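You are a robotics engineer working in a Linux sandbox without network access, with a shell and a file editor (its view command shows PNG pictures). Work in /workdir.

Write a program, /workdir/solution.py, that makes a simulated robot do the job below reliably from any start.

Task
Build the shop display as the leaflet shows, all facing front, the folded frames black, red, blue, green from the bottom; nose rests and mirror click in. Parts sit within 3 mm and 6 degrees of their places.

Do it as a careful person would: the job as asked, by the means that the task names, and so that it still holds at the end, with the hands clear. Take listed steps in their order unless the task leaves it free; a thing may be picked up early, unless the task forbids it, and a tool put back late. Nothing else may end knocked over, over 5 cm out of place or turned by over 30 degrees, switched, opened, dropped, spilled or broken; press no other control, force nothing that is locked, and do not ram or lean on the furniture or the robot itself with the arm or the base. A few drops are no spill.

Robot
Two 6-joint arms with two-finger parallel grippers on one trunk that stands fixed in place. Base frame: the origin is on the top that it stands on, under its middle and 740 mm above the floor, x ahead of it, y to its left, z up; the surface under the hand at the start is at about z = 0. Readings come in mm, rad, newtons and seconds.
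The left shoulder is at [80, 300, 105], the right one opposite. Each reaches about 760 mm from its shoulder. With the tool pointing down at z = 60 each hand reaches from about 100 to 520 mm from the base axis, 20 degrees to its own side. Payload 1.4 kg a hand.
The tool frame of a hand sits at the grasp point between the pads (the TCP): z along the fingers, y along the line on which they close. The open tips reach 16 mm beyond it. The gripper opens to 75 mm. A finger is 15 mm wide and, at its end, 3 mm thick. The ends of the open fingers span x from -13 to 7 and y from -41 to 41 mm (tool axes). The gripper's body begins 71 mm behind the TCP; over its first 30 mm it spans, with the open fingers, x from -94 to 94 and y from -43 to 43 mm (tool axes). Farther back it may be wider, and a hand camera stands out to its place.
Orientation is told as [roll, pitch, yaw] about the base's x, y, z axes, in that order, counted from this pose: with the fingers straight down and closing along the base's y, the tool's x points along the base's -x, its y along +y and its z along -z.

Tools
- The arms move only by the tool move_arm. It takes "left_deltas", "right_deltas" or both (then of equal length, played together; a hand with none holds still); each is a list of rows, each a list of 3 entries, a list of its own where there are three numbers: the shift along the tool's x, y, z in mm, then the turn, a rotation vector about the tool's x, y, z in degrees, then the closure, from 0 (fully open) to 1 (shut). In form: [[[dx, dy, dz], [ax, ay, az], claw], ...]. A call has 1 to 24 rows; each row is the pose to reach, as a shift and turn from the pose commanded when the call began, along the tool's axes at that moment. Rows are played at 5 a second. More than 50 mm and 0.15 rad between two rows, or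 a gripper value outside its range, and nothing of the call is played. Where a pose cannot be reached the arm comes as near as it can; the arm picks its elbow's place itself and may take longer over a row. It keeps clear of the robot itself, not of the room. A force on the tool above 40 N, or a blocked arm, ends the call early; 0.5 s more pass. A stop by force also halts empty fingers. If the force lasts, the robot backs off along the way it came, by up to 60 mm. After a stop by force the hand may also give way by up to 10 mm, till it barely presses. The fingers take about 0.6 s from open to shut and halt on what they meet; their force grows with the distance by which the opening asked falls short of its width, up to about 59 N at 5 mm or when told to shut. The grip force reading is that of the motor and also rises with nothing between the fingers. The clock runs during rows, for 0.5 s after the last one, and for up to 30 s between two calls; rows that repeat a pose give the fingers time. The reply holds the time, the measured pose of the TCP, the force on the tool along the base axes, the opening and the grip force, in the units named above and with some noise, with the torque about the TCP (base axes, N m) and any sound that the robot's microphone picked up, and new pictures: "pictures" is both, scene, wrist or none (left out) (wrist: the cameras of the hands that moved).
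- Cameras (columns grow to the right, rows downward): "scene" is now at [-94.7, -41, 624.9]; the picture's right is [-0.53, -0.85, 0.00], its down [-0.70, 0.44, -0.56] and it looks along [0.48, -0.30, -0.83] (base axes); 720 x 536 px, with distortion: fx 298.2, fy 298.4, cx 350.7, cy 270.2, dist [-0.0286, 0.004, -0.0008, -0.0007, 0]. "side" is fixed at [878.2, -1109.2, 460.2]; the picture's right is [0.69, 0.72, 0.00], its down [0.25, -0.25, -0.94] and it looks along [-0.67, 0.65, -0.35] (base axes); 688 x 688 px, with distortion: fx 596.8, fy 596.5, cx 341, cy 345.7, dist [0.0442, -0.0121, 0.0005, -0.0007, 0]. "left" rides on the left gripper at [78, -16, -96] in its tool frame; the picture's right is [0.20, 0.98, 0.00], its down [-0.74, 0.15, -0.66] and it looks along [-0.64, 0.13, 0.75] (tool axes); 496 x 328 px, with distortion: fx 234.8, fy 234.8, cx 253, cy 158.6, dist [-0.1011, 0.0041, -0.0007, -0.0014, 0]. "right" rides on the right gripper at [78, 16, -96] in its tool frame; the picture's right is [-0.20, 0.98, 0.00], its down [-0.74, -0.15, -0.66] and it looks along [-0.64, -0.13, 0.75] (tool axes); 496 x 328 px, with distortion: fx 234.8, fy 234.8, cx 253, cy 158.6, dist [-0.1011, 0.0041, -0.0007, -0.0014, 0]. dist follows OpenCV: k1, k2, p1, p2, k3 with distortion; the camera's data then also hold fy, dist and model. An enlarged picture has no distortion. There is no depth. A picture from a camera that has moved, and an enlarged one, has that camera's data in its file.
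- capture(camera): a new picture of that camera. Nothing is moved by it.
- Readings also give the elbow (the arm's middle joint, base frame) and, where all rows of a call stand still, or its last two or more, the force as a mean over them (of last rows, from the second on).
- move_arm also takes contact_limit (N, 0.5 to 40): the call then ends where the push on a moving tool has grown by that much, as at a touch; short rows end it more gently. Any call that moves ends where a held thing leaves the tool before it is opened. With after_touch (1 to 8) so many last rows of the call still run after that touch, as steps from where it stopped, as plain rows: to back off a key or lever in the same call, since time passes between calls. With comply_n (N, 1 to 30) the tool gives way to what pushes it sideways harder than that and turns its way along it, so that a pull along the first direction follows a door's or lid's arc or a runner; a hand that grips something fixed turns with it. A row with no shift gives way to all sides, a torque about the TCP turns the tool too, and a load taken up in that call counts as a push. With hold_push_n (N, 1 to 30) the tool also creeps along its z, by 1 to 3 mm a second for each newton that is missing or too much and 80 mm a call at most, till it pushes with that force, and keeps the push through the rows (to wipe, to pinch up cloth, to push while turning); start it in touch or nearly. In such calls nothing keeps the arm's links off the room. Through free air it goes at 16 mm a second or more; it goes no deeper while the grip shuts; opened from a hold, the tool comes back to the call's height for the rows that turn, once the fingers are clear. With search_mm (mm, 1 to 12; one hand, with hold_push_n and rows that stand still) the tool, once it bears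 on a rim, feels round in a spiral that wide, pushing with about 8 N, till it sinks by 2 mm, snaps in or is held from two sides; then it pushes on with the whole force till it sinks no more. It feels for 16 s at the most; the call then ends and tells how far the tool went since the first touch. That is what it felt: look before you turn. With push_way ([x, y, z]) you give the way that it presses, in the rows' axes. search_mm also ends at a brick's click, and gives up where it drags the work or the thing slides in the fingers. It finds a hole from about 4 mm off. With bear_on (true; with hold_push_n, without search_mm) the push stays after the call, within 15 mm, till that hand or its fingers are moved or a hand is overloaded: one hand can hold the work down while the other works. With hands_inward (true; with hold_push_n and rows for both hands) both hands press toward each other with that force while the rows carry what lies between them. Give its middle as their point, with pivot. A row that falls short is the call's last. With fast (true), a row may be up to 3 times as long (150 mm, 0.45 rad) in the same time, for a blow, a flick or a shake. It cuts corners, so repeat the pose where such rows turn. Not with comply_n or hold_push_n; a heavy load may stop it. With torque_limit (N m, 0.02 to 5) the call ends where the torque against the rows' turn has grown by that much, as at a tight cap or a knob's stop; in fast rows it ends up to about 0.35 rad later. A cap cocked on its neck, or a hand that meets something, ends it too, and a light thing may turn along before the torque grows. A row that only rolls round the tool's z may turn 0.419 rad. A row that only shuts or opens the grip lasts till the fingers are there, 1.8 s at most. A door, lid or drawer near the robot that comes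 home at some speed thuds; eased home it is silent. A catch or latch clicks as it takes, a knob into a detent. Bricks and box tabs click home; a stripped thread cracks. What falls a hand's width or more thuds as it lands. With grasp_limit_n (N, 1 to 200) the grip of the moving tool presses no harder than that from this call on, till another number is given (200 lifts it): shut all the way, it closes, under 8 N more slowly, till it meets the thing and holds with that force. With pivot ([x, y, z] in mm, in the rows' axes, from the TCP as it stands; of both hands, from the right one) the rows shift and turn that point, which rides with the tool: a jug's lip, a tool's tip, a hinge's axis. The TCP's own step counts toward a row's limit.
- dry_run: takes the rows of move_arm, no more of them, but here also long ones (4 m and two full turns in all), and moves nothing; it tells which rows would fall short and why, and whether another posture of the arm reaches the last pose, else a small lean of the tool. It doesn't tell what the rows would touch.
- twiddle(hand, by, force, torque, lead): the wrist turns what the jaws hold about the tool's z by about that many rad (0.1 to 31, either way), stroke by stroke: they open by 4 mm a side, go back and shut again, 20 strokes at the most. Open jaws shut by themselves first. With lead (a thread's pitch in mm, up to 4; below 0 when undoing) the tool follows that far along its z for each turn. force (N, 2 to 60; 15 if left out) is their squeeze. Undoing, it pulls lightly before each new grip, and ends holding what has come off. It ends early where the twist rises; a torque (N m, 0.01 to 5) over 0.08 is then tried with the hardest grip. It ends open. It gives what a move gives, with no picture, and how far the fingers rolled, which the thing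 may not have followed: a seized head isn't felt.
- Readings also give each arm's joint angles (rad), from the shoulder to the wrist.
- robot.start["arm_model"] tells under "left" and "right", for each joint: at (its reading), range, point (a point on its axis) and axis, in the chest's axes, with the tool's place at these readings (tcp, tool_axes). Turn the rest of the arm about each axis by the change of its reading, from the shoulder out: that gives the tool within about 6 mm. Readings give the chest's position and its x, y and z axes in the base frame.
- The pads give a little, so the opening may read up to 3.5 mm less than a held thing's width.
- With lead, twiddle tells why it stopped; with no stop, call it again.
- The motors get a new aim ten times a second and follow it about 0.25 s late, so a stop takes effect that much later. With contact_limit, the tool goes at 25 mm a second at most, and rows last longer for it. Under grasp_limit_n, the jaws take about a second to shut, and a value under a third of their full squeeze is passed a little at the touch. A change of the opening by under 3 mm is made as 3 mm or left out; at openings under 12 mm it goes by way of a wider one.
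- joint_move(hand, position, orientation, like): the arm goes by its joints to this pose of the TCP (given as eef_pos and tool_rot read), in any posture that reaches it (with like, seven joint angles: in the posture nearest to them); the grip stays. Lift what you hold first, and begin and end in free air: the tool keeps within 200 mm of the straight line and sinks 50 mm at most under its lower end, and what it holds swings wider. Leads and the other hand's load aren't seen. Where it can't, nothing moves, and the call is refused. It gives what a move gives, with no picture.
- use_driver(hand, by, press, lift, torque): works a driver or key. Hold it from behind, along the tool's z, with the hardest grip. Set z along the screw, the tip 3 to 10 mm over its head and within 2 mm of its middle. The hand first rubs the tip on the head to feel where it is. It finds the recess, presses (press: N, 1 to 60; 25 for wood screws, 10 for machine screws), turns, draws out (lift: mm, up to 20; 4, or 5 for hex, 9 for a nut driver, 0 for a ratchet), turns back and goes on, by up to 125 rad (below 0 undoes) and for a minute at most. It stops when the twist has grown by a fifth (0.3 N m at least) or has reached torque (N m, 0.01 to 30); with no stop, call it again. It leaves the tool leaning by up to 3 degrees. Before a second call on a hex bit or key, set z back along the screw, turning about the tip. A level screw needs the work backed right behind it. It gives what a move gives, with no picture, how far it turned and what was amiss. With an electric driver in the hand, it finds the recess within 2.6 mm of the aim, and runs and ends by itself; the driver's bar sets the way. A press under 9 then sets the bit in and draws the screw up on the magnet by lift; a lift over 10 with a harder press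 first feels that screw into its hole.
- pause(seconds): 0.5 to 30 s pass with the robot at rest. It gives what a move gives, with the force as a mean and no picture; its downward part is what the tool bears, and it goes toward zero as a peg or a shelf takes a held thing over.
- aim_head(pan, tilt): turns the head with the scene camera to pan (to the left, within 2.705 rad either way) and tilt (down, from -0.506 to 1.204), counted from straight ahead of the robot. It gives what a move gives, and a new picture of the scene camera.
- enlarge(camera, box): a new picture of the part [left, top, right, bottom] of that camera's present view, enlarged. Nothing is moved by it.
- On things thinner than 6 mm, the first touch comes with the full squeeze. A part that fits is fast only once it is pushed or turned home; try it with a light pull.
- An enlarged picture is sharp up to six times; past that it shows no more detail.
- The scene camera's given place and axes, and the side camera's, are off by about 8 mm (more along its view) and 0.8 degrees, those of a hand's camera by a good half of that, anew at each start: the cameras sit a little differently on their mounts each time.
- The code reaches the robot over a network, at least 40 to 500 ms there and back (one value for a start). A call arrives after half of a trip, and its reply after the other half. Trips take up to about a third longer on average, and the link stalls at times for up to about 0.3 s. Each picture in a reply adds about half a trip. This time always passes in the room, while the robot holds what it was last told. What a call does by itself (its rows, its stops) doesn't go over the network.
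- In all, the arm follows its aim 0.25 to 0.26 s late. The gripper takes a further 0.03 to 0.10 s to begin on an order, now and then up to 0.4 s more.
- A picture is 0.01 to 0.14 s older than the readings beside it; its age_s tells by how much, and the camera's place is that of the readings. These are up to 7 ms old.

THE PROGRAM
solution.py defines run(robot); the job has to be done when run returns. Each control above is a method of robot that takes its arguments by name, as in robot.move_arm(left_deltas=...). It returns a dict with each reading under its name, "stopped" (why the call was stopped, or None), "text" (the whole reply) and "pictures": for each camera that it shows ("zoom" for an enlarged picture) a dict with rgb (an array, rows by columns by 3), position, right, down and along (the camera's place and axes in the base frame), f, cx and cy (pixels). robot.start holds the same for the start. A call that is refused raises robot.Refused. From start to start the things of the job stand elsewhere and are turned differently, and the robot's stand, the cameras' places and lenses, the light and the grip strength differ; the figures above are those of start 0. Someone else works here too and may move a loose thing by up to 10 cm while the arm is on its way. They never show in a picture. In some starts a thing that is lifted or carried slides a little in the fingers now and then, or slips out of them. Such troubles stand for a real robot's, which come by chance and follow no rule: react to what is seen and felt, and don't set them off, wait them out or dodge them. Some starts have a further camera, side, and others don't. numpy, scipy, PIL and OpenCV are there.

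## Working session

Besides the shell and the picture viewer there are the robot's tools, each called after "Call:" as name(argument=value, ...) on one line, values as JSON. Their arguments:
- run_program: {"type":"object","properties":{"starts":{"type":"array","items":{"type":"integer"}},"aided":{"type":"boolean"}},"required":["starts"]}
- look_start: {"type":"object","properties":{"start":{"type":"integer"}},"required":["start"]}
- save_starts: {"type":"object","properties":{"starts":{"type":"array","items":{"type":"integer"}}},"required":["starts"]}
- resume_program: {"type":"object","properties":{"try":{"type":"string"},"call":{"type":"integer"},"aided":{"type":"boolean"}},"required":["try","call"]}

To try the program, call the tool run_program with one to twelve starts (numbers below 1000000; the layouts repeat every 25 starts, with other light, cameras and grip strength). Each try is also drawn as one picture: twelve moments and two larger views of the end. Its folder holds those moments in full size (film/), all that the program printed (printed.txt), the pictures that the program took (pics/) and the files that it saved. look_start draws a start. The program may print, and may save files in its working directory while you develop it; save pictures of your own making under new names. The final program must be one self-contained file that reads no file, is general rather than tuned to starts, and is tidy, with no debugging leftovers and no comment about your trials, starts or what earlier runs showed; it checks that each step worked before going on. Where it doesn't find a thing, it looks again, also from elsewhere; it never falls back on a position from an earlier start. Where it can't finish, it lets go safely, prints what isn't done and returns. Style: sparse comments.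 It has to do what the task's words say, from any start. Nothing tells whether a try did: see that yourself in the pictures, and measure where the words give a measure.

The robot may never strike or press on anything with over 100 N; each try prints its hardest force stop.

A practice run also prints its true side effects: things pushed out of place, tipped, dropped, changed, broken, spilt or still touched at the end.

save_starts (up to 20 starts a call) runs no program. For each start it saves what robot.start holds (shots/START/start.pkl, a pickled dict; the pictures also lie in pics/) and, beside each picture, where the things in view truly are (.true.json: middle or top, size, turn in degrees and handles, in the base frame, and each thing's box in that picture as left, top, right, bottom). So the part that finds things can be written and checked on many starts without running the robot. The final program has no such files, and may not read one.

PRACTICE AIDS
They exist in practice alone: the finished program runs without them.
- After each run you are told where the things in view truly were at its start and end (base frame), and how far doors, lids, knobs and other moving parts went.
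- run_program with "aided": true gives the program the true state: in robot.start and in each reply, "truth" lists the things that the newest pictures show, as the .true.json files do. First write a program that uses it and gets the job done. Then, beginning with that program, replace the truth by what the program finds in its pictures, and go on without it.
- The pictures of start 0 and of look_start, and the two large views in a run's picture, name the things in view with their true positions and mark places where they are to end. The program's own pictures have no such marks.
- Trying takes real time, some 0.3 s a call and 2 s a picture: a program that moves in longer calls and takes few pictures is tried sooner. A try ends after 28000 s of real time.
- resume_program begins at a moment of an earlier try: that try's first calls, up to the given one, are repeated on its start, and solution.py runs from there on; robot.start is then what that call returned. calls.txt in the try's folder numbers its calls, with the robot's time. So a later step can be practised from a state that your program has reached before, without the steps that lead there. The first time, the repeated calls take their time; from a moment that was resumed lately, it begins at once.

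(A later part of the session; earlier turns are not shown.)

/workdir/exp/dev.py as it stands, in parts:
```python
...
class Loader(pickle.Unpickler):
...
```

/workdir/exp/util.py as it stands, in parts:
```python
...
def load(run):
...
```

```bash
cd /workdir && for d in runs/038_start17 runs/039* runs/04[012]*; do echo -n "${d: -3} "; grep -E "^[0-9]+ (later|relay|plan (black|red|blue|green))" $d/say.txt | awk '/later/{f=1} f{ if($2=="later") printf "L%s:%s ",substr($3,1,3),$4; else if($2=="relay") printf "->%s ",$3; else printf "P%s:%s ",substr($3,1,3),$4}'; echo; done; cd exp; python - <<'EOF'
from lib import *
rig=Loader(open('/workdir/runs/042_start192/state_0924.pkl','rb')).load()[0]
print(rig.right.chain.low,rig.right.chain.high)
EOF
sed -n 60,140p ../src/a_kin.py
```

```text
t17 Lbla:7.00 Lred:5.79 Lblu:7.00 Lgre:3.48 ->7.00 Pbla:7.00 Pred:6.00 Pred:7.00 Pblu:7.00 Pgre:7.00 
150 Lbla:7.00 Lred:4.55 Lblu:7.00 Lgre:3.02 ->7.00 Pbla:7.00 Pred:4.39 Pblu:7.00 Pgre:7.00 
151 Lbla:7.00 Lred:0.50 ->7.00 Lblu:7.00 Lgre:0.50 ->7.00 Pbla:7.00 Pred:7.00 Pblu:7.00 Pgre:7.00 
152 Lbla:7.00 Lred:0.50 ->7.00 Lblu:7.00 Lgre:7.00 Pbla:7.00 Pred:7.00 Pblu:7.00 Pgre:7.00 
153 Lbla:7.00 Lred:6.42 Lblu:7.00 Lgre:2.49 ->5.93 Pbla:7.00 Pred:6.92 Pblu:7.00 Pgre:6.21 
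154 Lbla:7.00 Lred:0.50 ->7.00 Lblu:7.00 Lgre:0.50 ->7.00 Pbla:7.00 Pred:7.00 Pblu:7.00 Pgre:7.00 
155 Lbla:7.00 Lred:0.50 ->7.00 Lblu:7.00 Lgre:0.50 ->7.00 Pbla:7.00 Pred:7.00 Pblu:7.00 Pgre:7.00 
156 Lbla:7.00 Lred:2.18 ->7.00 Lblu:7.00 Lgre:6.87 Pbla:7.00 Pred:7.00 Pblu:7.00 Pgre:7.00 
157 Lbla:7.00 Lred:0.50 ->7.00 Lblu:7.00 Lgre:0.50 ->7.00 Pbla:7.00 Pred:7.00 Pblu:7.00 Pgre:7.00 
158 Lbla:7.00 Lred:0.50 ->7.00 Lblu:7.00 Lgre:6.99 Pbla:7.00 Pred:7.00 Pblu:7.00 Pgre:7.00 
159 Lbla:7.00 Lred:0.50 ->7.00 Lblu:7.00 Lgre:0.50 ->7.00 Pbla:7.00 Pred:7.00 Pblu:7.00 Pgre:7.00 
160 Lbla:7.00 Lred:0.50 ->7.00 Lblu:7.00 Lgre:7.00 Pbla:7.00 Pred:7.00 Pblu:7.00 Pgre:7.00 
161 Lbla:7.00 Lred:7.00 Lblu:7.00 Lgre:6.92 Pbla:7.00 Pred:7.00 Pblu:7.00 Pgre:7.00 
162 Lbla:6.99 Lred:2.90 ->7.00 Lblu:7.00 Lgre:7.00 Pbla:7.00 Pred:7.00 Pblu:7.00 Pgre:7.00 
163 Lbla:7.00 Lred:0.50 ->7.00 Lblu:7.00 Lgre:1.45 ->7.00 Pbla:7.00 Pred:7.00 Pblu:7.00 Pgre:7.00 
164 Lbla:7.00 Lred:0.50 ->7.00 Lblu:7.00 Lgre:7.00 Pbla:7.00 Pred:7.00 Pblu:7.00 Pgre:7.00 
165 Lbla:7.00 Lred:7.00 Lblu:7.00 Lgre:6.54 Pbla:7.00 Pred:7.00 Pblu:7.00 Pgre:7.00 
166 Lbla:7.00 Lred:0.50 ->6.58 Lblu:7.00 Lgre:0.50 ->7.00 Pbla:7.00 Pred:7.00 Pblu:7.00 Pgre:7.00 
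167 
168 Lbla:7.00 Lred:0.50 ->7.00 Lblu:7.00 Lgre:0.50 ->7.00 Pbla:7.00 Pred:7.00 Pblu:7.00 Pgre:7.00 
169 Lbla:7.00 Lred:0.50 ->6.88 Lred:7.00 Lblu:7.00 Lgre:7.00 Pbla:7.00 Pred:7.00 Pblu:7.00 Pgre:7.00 
170 Lbla:7.00 Lred:7.00 Lblu:7.00 Lgre:6.79 Pbla:7.00 Pred:7.00 Pblu:7.00 Pgre:6.97 
171 Lbla:7.00 Lred:2.43 ->7.00 Lblu:7.00 Lgre:3.86 ->7.00 Pbla:7.00 Pred:7.00 Pblu:7.00 Pgre:7.00 
172 Lbla:7.00 Lred:1.57 ->7.00 Lblu:7.00 Lgre:0.50 ->7.00 Pbla:7.00 Pred:7.00 Pblu:7.00 Pgre:7.00 
173 Lbla:7.00 Lred:0.50 ->6.69 Lblu:7.00 Lgre:3.20 ->7.00 Pbla:7.00 Pred:7.00 Pblu:7.00 Pgre:7.00 
175 Lbla:7.00 Lred:4.29 ->7.00 Lblu:7.00 Lgre:3.41 ->6.72 Pbla:7.00 Pred:7.00 Pblu:7.00 Pgre:7.00 
176 Lbla:7.00 Lred:0.50 ->7.00 Lblu:7.00 Lgre:0.50 ->7.00 Pbla:7.00 Pred:7.00 Pblu:7.00 Pgre:7.00 
177 Lbla:7.00 Lred:0.50 ->7.00 Lblu:7.00 Lgre:7.00 Pbla:7.00 Pred:7.00 Pblu:7.00 Pgre:7.00 
178 Lbla:7.00 Lred:6.67 Lblu:7.00 Lgre:2.25 ->6.46 Pbla:7.00 Pred:6.80 Pblu:7.00 Pgre:6.43 
179 Lbla:7.00 Lred:0.50 ->7.00 Lblu:7.00 Lgre:0.50 ->6.77 Pbla:7.00 Pred:7.00 Pblu:7.00 Pgre:6.92 
180 Lbla:7.00 Lred:0.50 ->7.00 Lblu:7.00 Lgre:0.50 ->7.00 Pbla:7.00 Pred:7.00 Pblu:7.00 Pgre:7.00 
181 Lbla:7.00 Lred:1.94 ->7.00 Lblu:7.00 Lgre:7.00 Pbla:7.00 Pred:7.00 Pblu:7.00 Pgre:7.00 
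182 Lbla:7.00 Lred:0.50 ->7.00 Lred:7.00 Lblu:7.00 Lgre:0.50 ->7.00 Pbla:7.00 Pred:7.00 Pblu:7.00 Pgre:7.00 
183 Lbla:7.00 Lred:0.50 ->7.00 Lblu:7.00 Lgre:7.00 Pbla:7.00 Pred:7.00 Pblu:7.00 Pgre:7.00 
184 Lbla:7.00 Lred:0.50 ->7.00 Lblu:7.00 Lgre:0.50 ->7.00 Pbla:7.00 Pred:7.00 Pblu:7.00 Pgre:7.00 
185 Lbla:7.00 Lred:0.50 ->7.00 Lblu:7.00 Lgre:7.00 Pbla:7.00 Pred:7.00 Pblu:7.00 Pgre:7.00 
186 Lbla:7.00 Lred:7.00 Lblu:7.00 Lgre:7.00 Pbla:7.00 Pred:7.00 Pblu:7.00 Pgre:7.00 
187 Lbla:7.00 Lred:3.67 ->7.00 Lblu:7.00 Lgre:7.00 Pbla:7.00 Pred:7.00 Pblu:7.00 Pgre:7.00 
188 Lbla:7.00 Lred:0.50 ->7.00 Lblu:7.00 Lgre:1.13 ->7.00 Pbla:7.00 Pred:7.00 Pblu:7.00 Pgre:7.00 
189 Lbla:7.00 Lred:0.50 ->7.00 Lblu:7.00 Lgre:7.00 Pbla:7.00 Pred:7.00 Pblu:7.00 Pgre:6.95 
190 Lbla:7.00 Lred:7.00 Lblu:7.00 Lgre:7.00 Pbla:7.00 Pred:7.00 Pblu:7.00 Pgre:7.00 
191 Lbla:7.00 Lred:0.50 ->5.68 Lred:7.00 Lblu:7.00 Lgre:0.50 ->7.00 Pbla:7.00 Pred:7.00 Pblu:7.00 Pgre:7.00 
192 Lbla:7.00 Lred:5.00 Lblu:7.00 Lgre:2.21 ->7.00 Pbla:7.00 Pred:5.05 Pred:7.00 Pblu:7.00 Pgre:7.00 
193 Lbla:7.00 Lred:0.50 ->7.00 Lblu:7.00 Lgre:0.50 ->6.88 Pbla:7.00 Pred:7.00 Pblu:7.00 Pgre:5.68 
194 Lbla:7.00 Lred:0.50 ->6.78 Lblu:7.00 Lgre:6.80 Pbla:7.00 Pred:7.00 Pblu:7.00 Pgre:6.78 
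195 Lbla:7.00 Lred:7.00 Lblu:7.00 Lgre:6.25 Pbla:7.00 Pred:7.00 Pblu:7.00 Pgre:6.98 Pgre:7.00 
196 Lbla:7.00 Lred:2.70 ->7.00 Lblu:7.00 Lgre:5.48 Pbla:7.00 Pred:7.00 Pblu:7.00 Pgre:4.44 
197 Lbla:7.00 Lred:0.97 ->7.00 Lblu:7.00 Lgre:0.50 ->7.00 Pbla:7.00 Pred:7.00 Pblu:7.00 Pgre:7.00 
198 Lbla:7.00 Lred:0.50 ->5.29 Lred:7.00 Lblu:7.00 Lgre:3.53 ->7.00 Pbla:7.00 Pred:7.00 Pblu:7.00 Pgre:7.00 
[-2.   -1.3   0.55 -1.    0.65 -2.06] [2.   2.   2.55 1.54 2.5  2.06]
    return np.r_[B[:3, 3] - A[:3, 3], rotvec(B[:3, :3] @ A[:3, :3].T)]


def nudge(T, d):
    return pose(T[:3, 3] + d[:3], rot(d[3:]) @ T[:3, :3])


def raised(T, height):
    return pose(UP * height) @ T


def backed(T, distance):
    return T @ pose([0, 0, -distance])


def heading(T):
    return math.degrees(math.atan2(T[1, 0] - T[0, 1], T[0, 0] + T[1, 1]))


class Chain:
    """Kinematics of one arm."""

    def __init__(self, model, chest):
        self.at = np.array(model['at'])[MOVING]
        low, high = np.array(model['range'])[MOVING].T
        self.low, self.high = np.maximum(low, [-2, -1.3, 0.55, -1, 0.65, -3]), np.minimum(high, [2, 2, 2.55, 2, 2.5, 3])
        self.point = np.array(model['point'])[MOVING] + chest
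        self.axis = np.array([unit(model['axis'][i]) for i in MOVING])
        self.tool = pose(np.array(model['tcp']) + chest, ortho(np.array(model['tool_axes']).T))

    def links(self, q):
        """How each link has moved from where it lies at the model's own readings."""
        T, links = np.eye(4), []
        for p, a, d in zip(self.point, self.axis, q - self.at):
            R = rot(a * d)
            T = T @ pose(p - R @ p, R)
            links.append(T)
        return np.array(links)

    def frames(self, q):
        links = self.links(q)
        turn = links[:, :3, :3]
        return links[5] @ self.tool, np.einsum('jab,jb->ja', turn, self.point) + links[:, :3, 3], np.einsum('jab,jb->ja', turn, self.axis)

    def fk(self, q):
        return self.frames(q)[0]

    def jacobian(self, q):
        T, points, axes = self.frames(q)
        return T, np.vstack([np.cross(axes, T[:3, 3] - points).T, axes.T])

    def ik(self, goal, q):
        """Joint angles nearest to the goal, and the miss in mm (a degree counts as one)."""
        weight = np.array([1, 1, 1, 57, 57, 57.0])
        q = np.array(q, float)
        for _ in range(30):
            T, J = self.jacobian(q)
            e = gap(T, goal) * weight
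            J = J * weight[:, None]
            step = np.linalg.solve(J.T @ J + 20 * np.eye(6), J.T @ e)
            held = ((q <= self.low) & (step < 0)) | ((q >= self.high) & (step > 0))
            if held.any():
                J[:, held] = 0
                step = np.linalg.solve(J.T @ J + 20 * np.eye(6), J.T @ e)
            size = np.abs(step).max()
            q = np.clip(q + step * min(1, 0.3 / max(size, 1e-9)), self.low, self.high)
            if size < 1e-5:
                break
        return q, float(np.linalg.norm(gap(self.fk(q), goal) * weight))

    def solve(self, goal):
        """Like ik, from an elbow-up posture that faces the goal."""
        wrist = apply(goal, [-44, 0, -170]) - self.point[0]
        turn = math.atan2(wrist[1], wrist[0]) * self.axis[0][2]
        q = np.array([turn, 0.4, 1.3, 1.0, 1.57, 0.0])
        T, _, axes = self.frames(q)
        q[5] = np.clip(rotvec(goal[:3, :3] @ T[:3, :3].T) @ axes[5], -2, 2)
        return self.ik(goal, q)

    def margin(self, q):
        return float(min((q - self.low).min(), (self.high - q).min()))
```

```bash
cd /workdir && ls && wc -l src/* && cat src/f_job.py
```

```text
build.sh
dev.json
exp
final.sh
old
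pics
runs
shots
solution.py
src
start0
tmp
   140 src/a_kin.py
   501 src/b_vision.py
   138 src/c_parts.py
   405 src/d_arm.py
   246 src/e_rig.py
   688 src/f_job.py
     6 src/run.txt
  2124 total


# ---------------------------------------------------------------- how each part is held and fitted

PADS = np.array([[0, 0, 8.0]])
Grip = namedtuple('Grip', 'T thick gape')


def leaned(part, T, degrees):
    """The part's pose with its front tipped up, and its lowest corner as high as before."""
    R = ry(-degrees)
    return T @ pose([-R[0, 2] * part.shape.middle[2], 0, part.shape.low[2] - (part.shape.hull.corners @ R[2]).min()], R)


def grips(pads, yaws, tilts, thick, gape, frame=np.eye(4)):
    """The plainest first: the tool's pose in the part's frame, the width between the pads, and the opening around it."""
    found = [(2 * k + 6 * i + abs(tilt - tilts[0]) / 3, pose(pad, rz(yaw) @ ry(tilt) @ DOWN) @ pose([0, 0, -8]))
             for k, pad in enumerate(pads) for i, yaw in enumerate(yaws) for tilt in tilts]
    return [Grip(frame @ T, thick, gape) for _, T in sorted(found, key=lambda grip: grip[0])]


class Way:
    """How a kind of part is handled.

    back: how far the fingers reach over it; pull: the lift that frees it from its holder;
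    entry: how far above its seat it first can touch; leans: the angles at which it goes in;
    hover: how far above that it is lined up; play: how closely; proud: how high it may stand once it is in;
    squeeze: the force of the grip; snaps: whether it is to click in.
    """

    def __init__(self, grips, back, pull, entry, leans=(0,), hover=4.5, play=0.55, proud=2.8, squeeze=200, snaps=False):
        self.grips, self.back, self.pull, self.entry, self.leans = grips, back, pull, entry, leans
        self.hover, self.play, self.proud, self.squeeze, self.snaps = hover, play, proud, squeeze, snaps


WAYS = {
    'panel': Way(grips([(22, 0, 32), (-5, 0, 60)], [0], [0, 8, -8], 8, 26), 42, 26, 12),
    'shelf': Way(grips([(0, y, 10.5) for y in (0, -25, 25, -48, 48, -62)], [90, -90], [0, -10, 10, -20, 20, -28], 44, 55),
                 16, 16, 10.2, (0, 3, 6)),
    'rest': Way(grips([(0, 0, 16.5)], [90, -90], [0, -10, 10, -20], 11, 22) + grips([(-1, 0, 11)], [0], [-25, -35], 20, 31),
                18, 14, 5, play=0.35, snaps=True),
    'plate': Way(grips([(0, 0, 29), (0, 25, 29)], [-90, 90], [0, -10, 10, -20, -30], 4, 16), 22, 20, 12),
    'header': Way(grips([(0, 75, 55), (0, 86, 48)], [-90], [-65, -55, -75], 4, 20), 24, 26, 22, hover=7),
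    'mirror': Way(grips([(0, 8, 12), (0, 2, 22)], [-90], [-55, -50, -60], 7.4, 22, MIRROR_DISC), 25, 18, 12,
                  play=0.7, proud=6, snaps=True),
    'frame': Way(grips([(-6, y, 35) for y in (-48, 48, -58, 58)], [-90], [-15, -25, -5, -35, -45], 12.5, 23),
                 18, 12, 7, (0, 3, 6), squeeze=10),
}
HEADER_FROM_ABOVE = grips([(0, y, 60) for y in (-60, -45, -30, -15)], [90], [0, -10, -20], 4, 20)
ASTRIDE = Grip(pose([1.1, 0, 18.6], ry(-12) @ DOWN) @ pose([-5, 0, -16]), 8, 22)
GLIDE = np.array([1, 1, 0, 0, 0, 170])
OFFSETS = pixel_grid((-3, -3), (3.1, 3.1), 0.25)
HANDOVER = pose([320, -55, 90], rz(15))
SEATS = {
    'panel': [pose([-11.5, MIDDLE + side * PANEL_Y, 0]) for side in (1, -1)],
    'shelf': [pose([93.6 - RUN * level, MIDDLE, 16 + RISE * level]) for level in range(4)],
    'rest': [pose([12, 0, SLAB])] * 4,
    'plate': [pose([132, MIDDLE, -12])],
    'header': [pose([-127.5, MIDDLE, 139])],
    'mirror': [pose([-90, 100, 0])],
    'frame': [pose()] * 4,
}
REGRIPPED = ('shelf', 'rest', 'frame')
CARRIERS = {'rest': 'shelf', 'frame': 'rest'}
SPOTS = {'shelf': [(x, -55, yaw) for yaw in (0, 40) for x in (235, 205, 265)],
         'frame': [(x, y, 90) for x in (215, 245) for y in range(-130, 41, 17)]}
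LOOKOUTS = [(300, -680), (380, -20), (210, -690), (380, -660), (300, -320), (220, -60)]
PARKED = {'right': np.array([-1.0, 0, 1.5, 1.4, 1.57, 0]), 'left': np.array([-0.4, 0, 1.5, 1.4, 1.57, 0])}


def kind_of(part):
    return 'frame' if part.name in FRAME_COLOURS else part.name


def way_of(part):
    return WAYS[kind_of(part)]


def kit(name):
    """New bodies for a thing, or for a holder with what it holds."""
    root = Node(name, None if name in KITS else SHAPES[name])
    return [Node(part, SHAPES[part], pose(place), root) for part, *place in KITS.get(name, [])] or [root]


def in_grip(part, shift, turn):
    """Covariance of a held part that may have shifted and turned, in the tool's axes, about the pads."""
    R, p = part.T[:3, :3], part.T[:3, 3] - [0, 0, 8]
    A = np.kron(np.eye(2), R.T)
    A[:3, 3:] = R.T @ np.cross(np.eye(3), p).T
    return A @ spread(shift, turn) @ A.T


def feet(part):
    corners = part.shape.hull.corners
    return corners[corners[:, 2] < part.shape.low[2] + 2.1]


def misfit(part, goal):
    """How far the part's feet lie from where they would be at the goal: the most sideways, and the mean height."""
    d = apply(part.world(), feet(part)) - apply(goal, feet(part))
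    return np.linalg.norm(d[:, :2], axis=1).max(), d[:, 2].mean()


def astray(part, goal):
    """How far the part's middle lies from where it would be at the goal, and by how many degrees it is turned."""
    d = step_of(goal @ pose(part.shape.middle), part.world() @ pose(part.shape.middle))
    return np.linalg.norm(d[:3]), math.degrees(np.linalg.norm(d[3:]))


# ---------------------------------------------------------------- the job

class Job:
    def __init__(self, robot):
        self.rig = Rig(robot)
        self.belief, self.things = self.rig.belief, self.rig.things
        self.right, self.left = self.rig.arms
        self.fitted, self.clicked, self.tries = {}, set(), Counter()
        self.unseen, self.missing = [], []
        self.origins, self.targets, self.spare, self.rated = {}, {}, {}, {}
        self.tried, self.failed = None, Counter()

    @property
    def mishaps(self):
        return Trouble, self.rig.robot.Refused, ValueError, LookupError, cv2.error

    @property
    def plinth(self):
        return self.loose('plinth')[0]

    def loose(self, name):
        return [thing for thing in self.things if thing.name == name and thing not in self.fitted.values()]

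    def seat(self, kind, level):
        return Node('seat', None, SEATS[kind][level], self.fitted[CARRIERS[kind], level] if kind in CARRIERS else self.plinth)

    def other(self, arm):
        return self.left if arm is self.right else self.right

    def park(self, arm):
        if np.abs(arm.q - PARKED[arm.side]).max() > 0.1:
            arm.travel(PARKED[arm.side])

    # ------------------------------------------------------------ finding things

    def hover(self, place):
        """Brings the right hand's camera over a place; tells whether there was room for that."""
        arm = self.right
        away = unit((place - arm.chain.point[0]) * [1, 1, 0])
        R = rz(math.degrees(math.atan2(away[1], away[0]))) @ ry(-10) @ DOWN
        tall_things_known = all(len(bodies) < 3 for bodies, _ in self.missing)
        self.park(self.left)
        for height in (150, 200, 250) if tall_things_known else (250,):
            q = arm.hand.joints(pose(place - 0.36 * height * away + UP * height, R))[0]
            with contextlib.suppress(Trouble):
                if arm.room(q, self.rig.obstacles(arm)) > 15:
                    arm.travel(q)
                    return True
        return False

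    def vantages(self, first):
        """Views of the bench: as the arms stand, then with the right arm here and there."""
        yield self.rig.survey()
        for place in np.array([*first, *LOOKOUTS]) @ np.eye(2, 3):
            if self.hover(place):
                self.rig.call('pause', seconds=0.5)
                yield [self.rig.picture(self.right.camera, place + 130 * np.vstack([np.eye(2, 3), -np.eye(2, 3)]))] + self.rig.survey()

    def explore(self):
        """Finds what is missing, anywhere on the bench."""
        upset = []
        for k, views in enumerate(self.vantages([place for _, place in self.missing if place])):
            for bodies, place in list(self.missing):
                stray = place and not bodies[0].parent
                as_laid_out = not stray and self.rig.find(bodies, views, False)
                if as_laid_out or (stray or k > 2) and self.rig.find(bodies, views, True):
                    self.say('note', 'found', k, bodies[0].name, bodies[0].world()[:3, 3], heading(bodies[0].world())) if k or place else 0
                    self.missing.remove((bodies, place))
                    self.things += bodies
                    upset += [] if as_laid_out else bodies[:1]
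                    for body in bodies[1:]:
                        self.belief.reset(body, spread([0.4, 0.4, 0.3], 0.4))
            if not self.missing:
                break
        if self.missing:
            raise Trouble('could not find: ' + ', '.join(bodies[0].name for bodies, _ in self.missing))
        for body in upset:
            self.hover(body.world()[:3, 3])
            self.verify(self.right, body)

    def seek(self, part):
        """Looks from elsewhere at a part that was not seen in its place; if it is not there, it or its holder counts as missing."""
        group = [thing for thing in self.things if thing.line()[-1] is part.line()[-1]]
        if part.parent:
            self.hover(part.world()[:3, 3])
            if self.confirm(self.right, part):
                return
            if self.rig.look(self.right, group[0]).share(*group) > 0.4:
                group = [part]
                part.attach(None)
        self.things[:] = [thing for thing in self.things if thing not in group]
        self.missing.append((group, tuple(part.world()[:2, 3])))

    def glance(self, arm, target, yaw=0, tilt=0):
        """Looks down on things well known, which tells the arm's errors."""
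        q = arm.hand.joints(pose(np.r_[target[:2], 150], rz(yaw) @ ry(tilt) @ DOWN))[0]
        if arm.room(q, self.rig.obstacles(arm)) < ROOM:
            self.park(self.other(arm))
        arm.travel(q)
        arm.settle(arm.q)
        self.rig.learn([self.rig.picture(arm.camera)], self.things)

    def confirm(self, arm, part):
        """Checks that the part is where it is thought to be, or near there."""
        held, node = isinstance(part.parent, Hand), part if part in self.belief.spans else part.parent
        for wide in (False, True):
            if held:
                shift, turn = ([6, 0.5, 6], [1.5, 8, 1.5]) if wide else ([0.4, 0.1, 0.4], [0.2, 0.5, 0.2])
                self.belief.loosen(part, in_grip(part, shift, turn))
            elif wide:
                self.belief.loosen(node, spread([8, 8, 5], [4, 4, 6]) if node.parent else spread([8, 8, 0.5], [1, 1, 6]))
            if self.rig.look(arm, part).firmness(part) > 0.45:
                return True
        self.belief.reset(node, in_grip(part, [1.5, 0.3, 1.5], [0.5, 2, 0.5]) if held else spread(1, 1))
        return False

    def doubt(self, part, trouble):
        """Breaks off the step; the part will be sought anew, unless a hand holds it."""
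        self.unseen += [] if isinstance(part.parent, Hand) else [part]
        raise Trouble(trouble)

    def verify(self, arm, part):
        if not self.confirm(arm, part):
            self.doubt(part, f'the {part.name} is not where it should be')

    # ------------------------------------------------------------ choosing grips

    def rate(self, arm, part, grip, T, lift, floor=0):
        """Room, up to 7, that a grip leaves with the part at T: lifted, set down, and let go. It stops at the floor."""
        obstacles = self.rig.obstacles(arm, [part] + self.right.bodies() + self.left.bodies())
        merit, q = 7, None
        for at, back, width in ((raised(T, lift), 0, grip.thick), (T, 0, grip.gape), (T, way_of(part).back, grip.gape)):
            q, miss = arm.hand.joints(backed(at @ grip.T, back), q)
            merit = min(merit, 0.5 * arm.slack(q), 20 * (q[2] - 0.5), 7.5 - miss if back else 120 * arm.chain.margin(q) + 0.5 - 10 * miss)
            if merit > floor:
                outline = arm.outline(q, width)
                merit = min(merit, distance(outline[:4], obstacles + [(part.shape, at)], 8), 4 * distance(outline[4:], obstacles, 8) + 2)
            if merit <= floor:
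                break
        return merit

    def rate_seat(self, arm, part, grip, T):
        """The like room at a seat, and the lean of the part that gives it."""
        way, key = way_of(part), (arm, len(self.things), grip.T.tobytes(), T.tobytes())
        if key not in self.rated:
            best = 0, 0
            for lean in way.leans:
                if best[0] < 7 - lean / 3:
                    best = max(best, (self.rate(arm, part, grip, leaned(part, T, lean), way.entry + 2.5, best[0]) - lean / 3, lean))
            if way.snaps and best[0]:
                best = min(best[0], 2 + arm.strength(arm.hand.joints(T @ grip.T)[0], T[:3, 3]) / 8), 0
            self.rated[key] = best
        return self.rated[key]

    def choose(self, arm, part, start, end, options=None):
        """The room and the grip with which the part is best taken at one pose and set at another; failed grips count less."""
        way, best = way_of(part), (0.5, None)
        for grip in options or way.grips:
            trust = 0.7 ** self.failed[part, grip.T.tobytes()]
            floor = (best[0] + 0.3) / trust
            merit = self.rate_seat(arm, part, grip, end)[0] if floor < 7 else 0
            if merit > floor:
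                merit = min(merit, self.rate(arm, part, grip, start, way.pull, floor))
            if merit > floor:
                best = merit * trust, grip
        return best

    def spots(self, part):
        """Free places where the part may be set down for a while."""
        def free(spot):
            holder = next((thing for thing in self.things if spot.parent and thing.parent is spot.parent), None)
            others = [(thing.shape, raised(thing.world(), 20)) for thing in self.things if thing not in (part, holder)]
            return distance([(part.shape, raised(spot.world(), 20))], others, 14) > 13

        spots = [Node('spot', None, pose([x, y, 0], rz(yaw))) for x, y, yaw in SPOTS.get(kind_of(part), [])]
        return list(filter(free, spots + [spot for taken, spot in self.origins.items() if taken.name == part.name]))

    def detour(self, part, rating, floor):
        """The room, hand, grip and spot for moving the part to where the rating is better than the floor."""
        best = floor, None, None, None
        for spot in self.spots(part):
            there = rating(spot.world()) if best[0] < 5 else 0
            for arm in self.rig.arms:
                if there > best[0] + 0.3:
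                    merit, grip = self.choose(arm, part, part.world(), spot.world())
                    best = max(best, (min(merit, there), arm, grip, spot), key=lambda plan: plan[0])
        return best
< truncated lines 318-417 >
...rt) in REGRIPPED and arm.hand.joints(goal(0) @ inv(part.T))[1] > 2:
            raise Trouble(f'the {part.name} is held so that its seat is out of reach')
        arm.travel(arm.reached([goal(way.entry + more) @ inv(part.T) for more in (12, 8, 5)]))
        arm.settle(arm.q, 1.7)
        look()
        arm.slide(raised(poised(np.zeros(2))[0], 1))
        for attempt in range(9):
            offset = OFFSETS[np.unravel_index(cv2.blur(odds, (5, 5)).argmax(), odds.shape)] * (rim > 0)
            for tolerance in (1, 0.7, 0.7) if seat.parent else ():
                line_up(offset, tolerance)
                if look() < 0.7:
                    break
            line_up(offset, way.play if seat.parent else 1.5)
            angle = poised(offset)[1]
            self.say('hover', lean, offset, step_of(poised(offset)[0], arm.hand.T), self.belief.doubt(part, seat))
            arm.dip(angle * misfit(part, goal(max(rim - 3, lowest)))[1])
            landed = (apply(part.world(), feet(part)) - apply(goal(0), feet(part))).mean(0)
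            self.say('dipped', landed - UP * rim, arm.force)
            if not rim and landed[2] < way.proud and (not seat.parent or misfit(part, goal(0))[0] < 1 + 0.25 * attempt):
                return
            if rim and landed[2] < rim - 1.2:
                if part.name == 'header':
                    rim, above = 0, 4.5  # it can slide along its slots, so it is lined up anew just above their floor
                    arm.slide(raised(poised(np.zeros(2))[0], 1), 1.5)
                    continue
                arm.slide(goal(-1) @ inv(part.T), 1.5)
                self.say('lowered', step_of(goal(0), part.world()), arm.force)
                if misfit(part, goal(0))[1] < way.proud:
                    return
            odds[np.abs(OFFSETS - landed[:2]).max(-1) < 0.65] *= 0.3
            if misfit(part, goal(rim))[1] < -3:
                arm.slide(raised(arm.hand.T, -misfit(part, goal(rim))[1]))
            arm.dip(-angle * 4)
        raise Trouble(f'the {part.name} does not go in')

    def press(self, arm, part):
        """Pushes the part down, each time harder, till it is heard to snap in."""
        point = part.world()[:3, 3]
        most = arm.strength(arm.q, point)
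        for force in *range(14, most, 6), most, most:
            if 'snap' not in self.rig.heard:
                arm.push(force, point)
                self.say('press', force, arm.hand.T[:3, 3], arm.force, self.rig.heard)
        if 'snap' in self.rig.heard:
            self.clicked.add(part)

    def tamp(self, arm, part):
        """Presses a rest home with the fingertips astride its top, in a posture that can push harder than a grip."""
        self.say('note', 'tamp')
        arm.grip(ASTRIDE.thick)
        self.approach(arm, part, ASTRIDE, 8)
        self.press(arm, part)
        arm.grip(ASTRIDE.gape)
        arm.slide(backed(arm.hand.T, 18))

    def make_room(self, arm, seat):
        """Tugs the plinth along, by the panel just set into it, if the top shelf would come too near the shoulder."""
        base, force = self.plinth.parent, 15
        home, yaw = base.T[:3, 3].copy(), heading(base.T)
        if home[0] - home[1] + 4 * yaw > 630 and home[1] - 4 * yaw < -320:
            return
        shift = np.array([max(302 - home[0], 0), min(-343 - home[1], 0), 0])
        goal, hold = pose(home + shift * min(1, 37 / max(np.linalg.norm(shift), 1)), rz(2)), inv(base.T) @ arm.hand.T
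        arm.load.parent, arm.load.T = seat.parent, seat.T.copy()
        self.belief.reset(arm.load, spread(0.5, 0.5))
        for _ in range(30):
            rest, before = gap(base.T, goal) * GLIDE, arm.hand.T
            if np.linalg.norm(rest) < 9 or force > 40:
                break
            pull = force * unit(rest) * GLIDE
            arm.tug(base.T @ hold, pull[:3], pull[5] + np.cross(base.T[:3, 3] - before[:3, 3], pull[:3])[2])
            base.T = nudge(base.T, gap(before, arm.hand.T) * [1, 1, 0, 0, 0, 0])
            self.belief.loosen(base, spread([3, 3, 0], [0, 0, 1.5]))
            self.rig.look(arm, self.plinth)
            gone = np.linalg.norm(rest - gap(base.T, goal) * GLIDE)
            self.say('haul', force, 'gone', gone, base.T[:3, 3], heading(base.T), step_of(arm.load.world() @ arm.hold.T, arm.hand.T), self.rig.heard)
            force += np.clip(0.35 * (7 - gone), -5, 2.5)

    def set_down(self, arm, spot=None):
        """Puts the load on a spot; without one, on the free spot that is reached best."""
        part, grip = arm.load, arm.hold._replace(T=inv(arm.load.T))
        spot = spot or max(self.spots(part), key=lambda spot: self.rate_seat(arm, part, grip, spot.world())[0], default=None)
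        if not spot:
            raise Trouble(f'there is no place to put the {part.name}')
        self.insert(arm, spot)
        self.leave(arm, spot)

    def shift(self, part, rating, floor):
        """Moves the part to a spot with a better rating, if there is one."""
        merit, arm, grip, spot = self.detour(part, rating, floor)
        if arm:
            self.say('relay', merit, spot.world()[:3, 3], heading(spot.world()))
            self.pick(arm, part, grip)
            self.set_down(arm, spot)

    def fetch(self, arm, parts, seat):
        """Picks the first of the parts for which there is room; if need be, one is moved to a better place first."""
        def rating(part, T):
            return self.choose(arm, part, T, seat.world())[0]

        merits = []
        while len(merits) < len(parts) and max(merits, default=0) < 5:
            merits.append(rating(parts[len(merits)], parts[len(merits)].world()))
        part = parts[int(np.argmax(merits))]
        self.say('plan', part.name, max(merits), part.world()[:3, 3])
        if max(merits) < 4 and part.name in ('shelf', 'rest'):
            self.shift(part, lambda T: rating(part, T), max(merits) + 1)
        self.pick(arm, part, self.choose(arm, part, part.world(), seat.world())[1])

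    def hand_over(self, part, seat):
        """The right hand takes the header from its holder and gives it to the left one, which alone reaches its seat."""
        if not self.right.load:
            self.pick(self.right, part, self.choose(self.right, part, part.world(), HANDOVER, HEADER_FROM_ABOVE)[1])
        self.park(self.left)
        self.right.travel(self.right.hand.joints(HANDOVER @ inv(part.T))[0])
        self.right.settle(self.right.q)
        self.grasp(self.left, part, self.choose(self.left, part, part.world(), seat.world())[1])
        self.release(self.right)

    def queue(self, kind, level):
        """The loose parts for a seat, the farthest first, but for the one that is best kept for the top seat."""
        parts = sorted(self.loose(FRAME_COLOURS[level] if kind == 'frame' else kind), key=lambda part: -part.world()[0, 3])
        if kind not in ('shelf', 'rest'):
            return parts
        if kind not in self.spare:
            top = self.seat(kind, 3).world()
            self.spare[kind] = max(parts[::-1], key=lambda part: self.choose(self.right, part, part.world(), top)[0])
        others = [part for part in parts if part is not self.spare[kind]]
        return others if others and (kind == 'shelf' or level) else sorted(parts, key=lambda part: part not in others)

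    def sits(self, part, seat):
        """Whether the part is home; after every placing that was not, a little more is let pass."""
        shift, turn = astray(part, seat.world())
        if way_of(part).snaps:
            return part in self.clicked
        return shift < 1.5 + 0.4 * self.tries[part] and turn < 3 + self.tries[part]

    # ------------------------------------------------------------ the leaflet's steps

    def expect(self, *names):
        self.missing += [(kit(name), None) for name in names]

    def calibrate(self):
        shelves = np.mean([shelf.world()[:3, 3] for shelf in self.loose('shelf')], 0)
        self.glance(self.left, self.loose('strip')[0].world()[:3, 3] + [30, 40, 0], -40)
        self.glance(self.left, shelves + [0, 60, 0], -95, -25)
        self.park(self.left)
        self.glance(self.right, shelves)
        self.glance(self.right, apply(self.plinth.world(), [-20, 0, 0]), 40)

    def install(self, kind, level):
        """Fits a part to a seat. One that is there already but does not sit well is taken out and fitted anew."""
        arm, seat = self.left if kind in ('header', 'mirror') else self.right, self.seat(kind, level)
        there = [part for part in self.things
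                 if kind_of(part) == kind and part.parent is seat.parent and astray(part, seat.world())[0] < 25]
        if not (there and self.sits(there[0], seat)):
            if kind == 'header' and not there and not arm.load:
                self.hand_over(self.loose(kind)[0], seat)
            if not arm.load:
                self.fetch(arm, there or self.queue(kind, level), seat)
            self.park(self.other(arm))
            there, self.rig.heard = [arm.load], ''
            self.insert(arm, seat)
            if WAYS[kind].snaps:
                self.press(arm, arm.load)
            if (kind, level) == ('panel', 1):
                with contextlib.suppress(Trouble):
                    self.make_room(arm, seat)
            self.tries[arm.load] += 1
            self.leave(arm, seat)
            for _ in range(3):
                if kind == 'rest' and there[0] not in self.clicked:
                    self.tamp(arm, there[0])
        if not self.sits(there[0], seat):
            raise Trouble(f'the {there[0].name} does not sit well')
        self.fitted[kind, level] = there[0]
        self.belief.reset(there[0], spread(0.3, 0.3))

    def stage(self, level):
        """Brings a frame that the header would put out of reach to the free bench on the other side."""
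        part, seat = self.loose(FRAME_COLOURS[level])[0], self.seat('frame', level).world()

        def rating(T):
            self.things += [Node(name, SHAPES[name], SEATS[name][0], self.plinth) for name in ('header', 'mirror')]
            merit = self.choose(self.right, part, T, seat)[0]
            del self.things[-2:]
            return merit

        merit = rating(part.world())
        self.say('later', part.name, merit)
        if merit < 6:
            self.shift(part, rating, merit + 0.7)

    def inspect(self, kind, level):
        part, seat = self.fitted[kind, level], self.seat(kind, level)
        self.belief.loosen(part, spread([0.7, 2.5, 0.7], 0.7))
        seen = self.confirm(self.right, part)
        shift, turn = astray(part, seat.world())
        self.say('inspected', part.name, seen, shift, turn)
        if not (seen and (shift < 2.1 and turn < 5 or self.sits(part, seat))):
            del self.fitted[kind, level]
            self.unseen += [] if seen else [part]
            raise Trouble(f'the {part.name} has shifted')

    def review(self):
        """Looks again at the parts that later work can shift, after fitting anew those that it has shifted."""
        places = [('header', 0)] + [('frame', level) for level in range(4)]
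        for place in places:
            if place not in self.fitted:
                self.install(*place)
        self.hover(apply(self.plinth.world(), [20, MIDDLE, 110]))
        for place in places:
            self.inspect(*place)

    def steps(self):
        def all_of(kind):
            return [('install', kind, level) for level in range(len(SEATS[kind]))]

        return [('expect', 'strip', 'plinth', 'rack', 'header', 'plate', *['shelf'] * 4), ('calibrate',),
                *all_of('panel'), *all_of('shelf'), *all_of('rest'), ('expect', *FRAME_COLOURS),
                *all_of('plate'), *[('stage', level) for level in range(4)],
                *all_of('header'), *all_of('mirror'), *all_of('frame'), ('review',)]

    # ------------------------------------------------------------ when things go wrong

    def withdraw(self, arm):
        """Gets the hand clear of what it was at. A load that is gone is first sought in the seat or holder under the hand."""
        part = arm.load
        if part and (part.parent is not arm.hand or not arm.holds()):
            if part.parent is arm.hand:
                places = [self.origins[part], self.targets.get(part, self.origins[part])]
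                under = min(places, key=lambda place: astray(part, place.world())[0])
                if astray(part, under.world())[0] < 90:
                    part.parent, part.T = under.parent, under.T.copy()
                else:
                    part.parent, part.T = None, pose(part.world()[:3, 3] * [1, 1, 0])
                self.belief.reset(part, spread(1.5, 1.5))
                self.unseen.append(part)
            self.release(arm)
        if arm.room(arm.q, self.rig.obstacles(arm)) < 8:
            with contextlib.suppress(Trouble):
                arm.slide(raised(arm.hand.T, 20) if arm.load else backed(arm.hand.T, 20))

    def recover(self):
        self.rated.clear()
        self.failed[self.tried] += 1
        self.tried = None
        self.rig.call('pause', seconds=1)
        for arm in self.right, self.left:
            self.withdraw(arm)
        for arm in self.rig.arms:
            if arm.load and kind_of(arm.load) in REGRIPPED:
                self.set_down(arm)
        while self.unseen:
            self.seek(self.unseen[0])
            del self.unseen[0]

    def attempt(self, name, *arguments):
        """Does a step, anew after every trouble; tells whether it came off."""
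        failures = 0
        while failures < 7:
            try:
                if failures:
                    self.recover()
                if self.missing:
                    self.explore()
                getattr(self, name)(*arguments)
                return True
            except self.mishaps as trouble:
                self.say('trouble', trouble)
                print(f'trouble: {trouble}')
                failures += 4 if self.missing else 1
        return False

    def lay_down(self, arm):
        """Lowers the load onto whatever is under it, and lets go."""
        for _ in range(10):
            room = distance([arm.load.placed()], self.rig.obstacles(arm), 40)
            if room > 1:
                with contextlib.suppress(Trouble):
                    arm.slide(raised(arm.hand.T, -room))
        arm.load.attach(None)
        self.release(arm)

    def finish(self):
        """Puts down what is still held, takes the hands away and tells what is not done."""
        for arm in self.left, self.right:
            for action in self.withdraw, self.set_down, self.lay_down, self.park:
                with contextlib.suppress(*self.mishaps):
                    if arm.load or action in (self.withdraw, self.park):
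                        action(arm)
        undone = [f'{kind} {level + 1}' for kind in SEATS for level in range(len(SEATS[kind])) if (kind, level) not in self.fitted]
        print('not done: ' + ', '.join(undone) if undone else 'the display is built')
```

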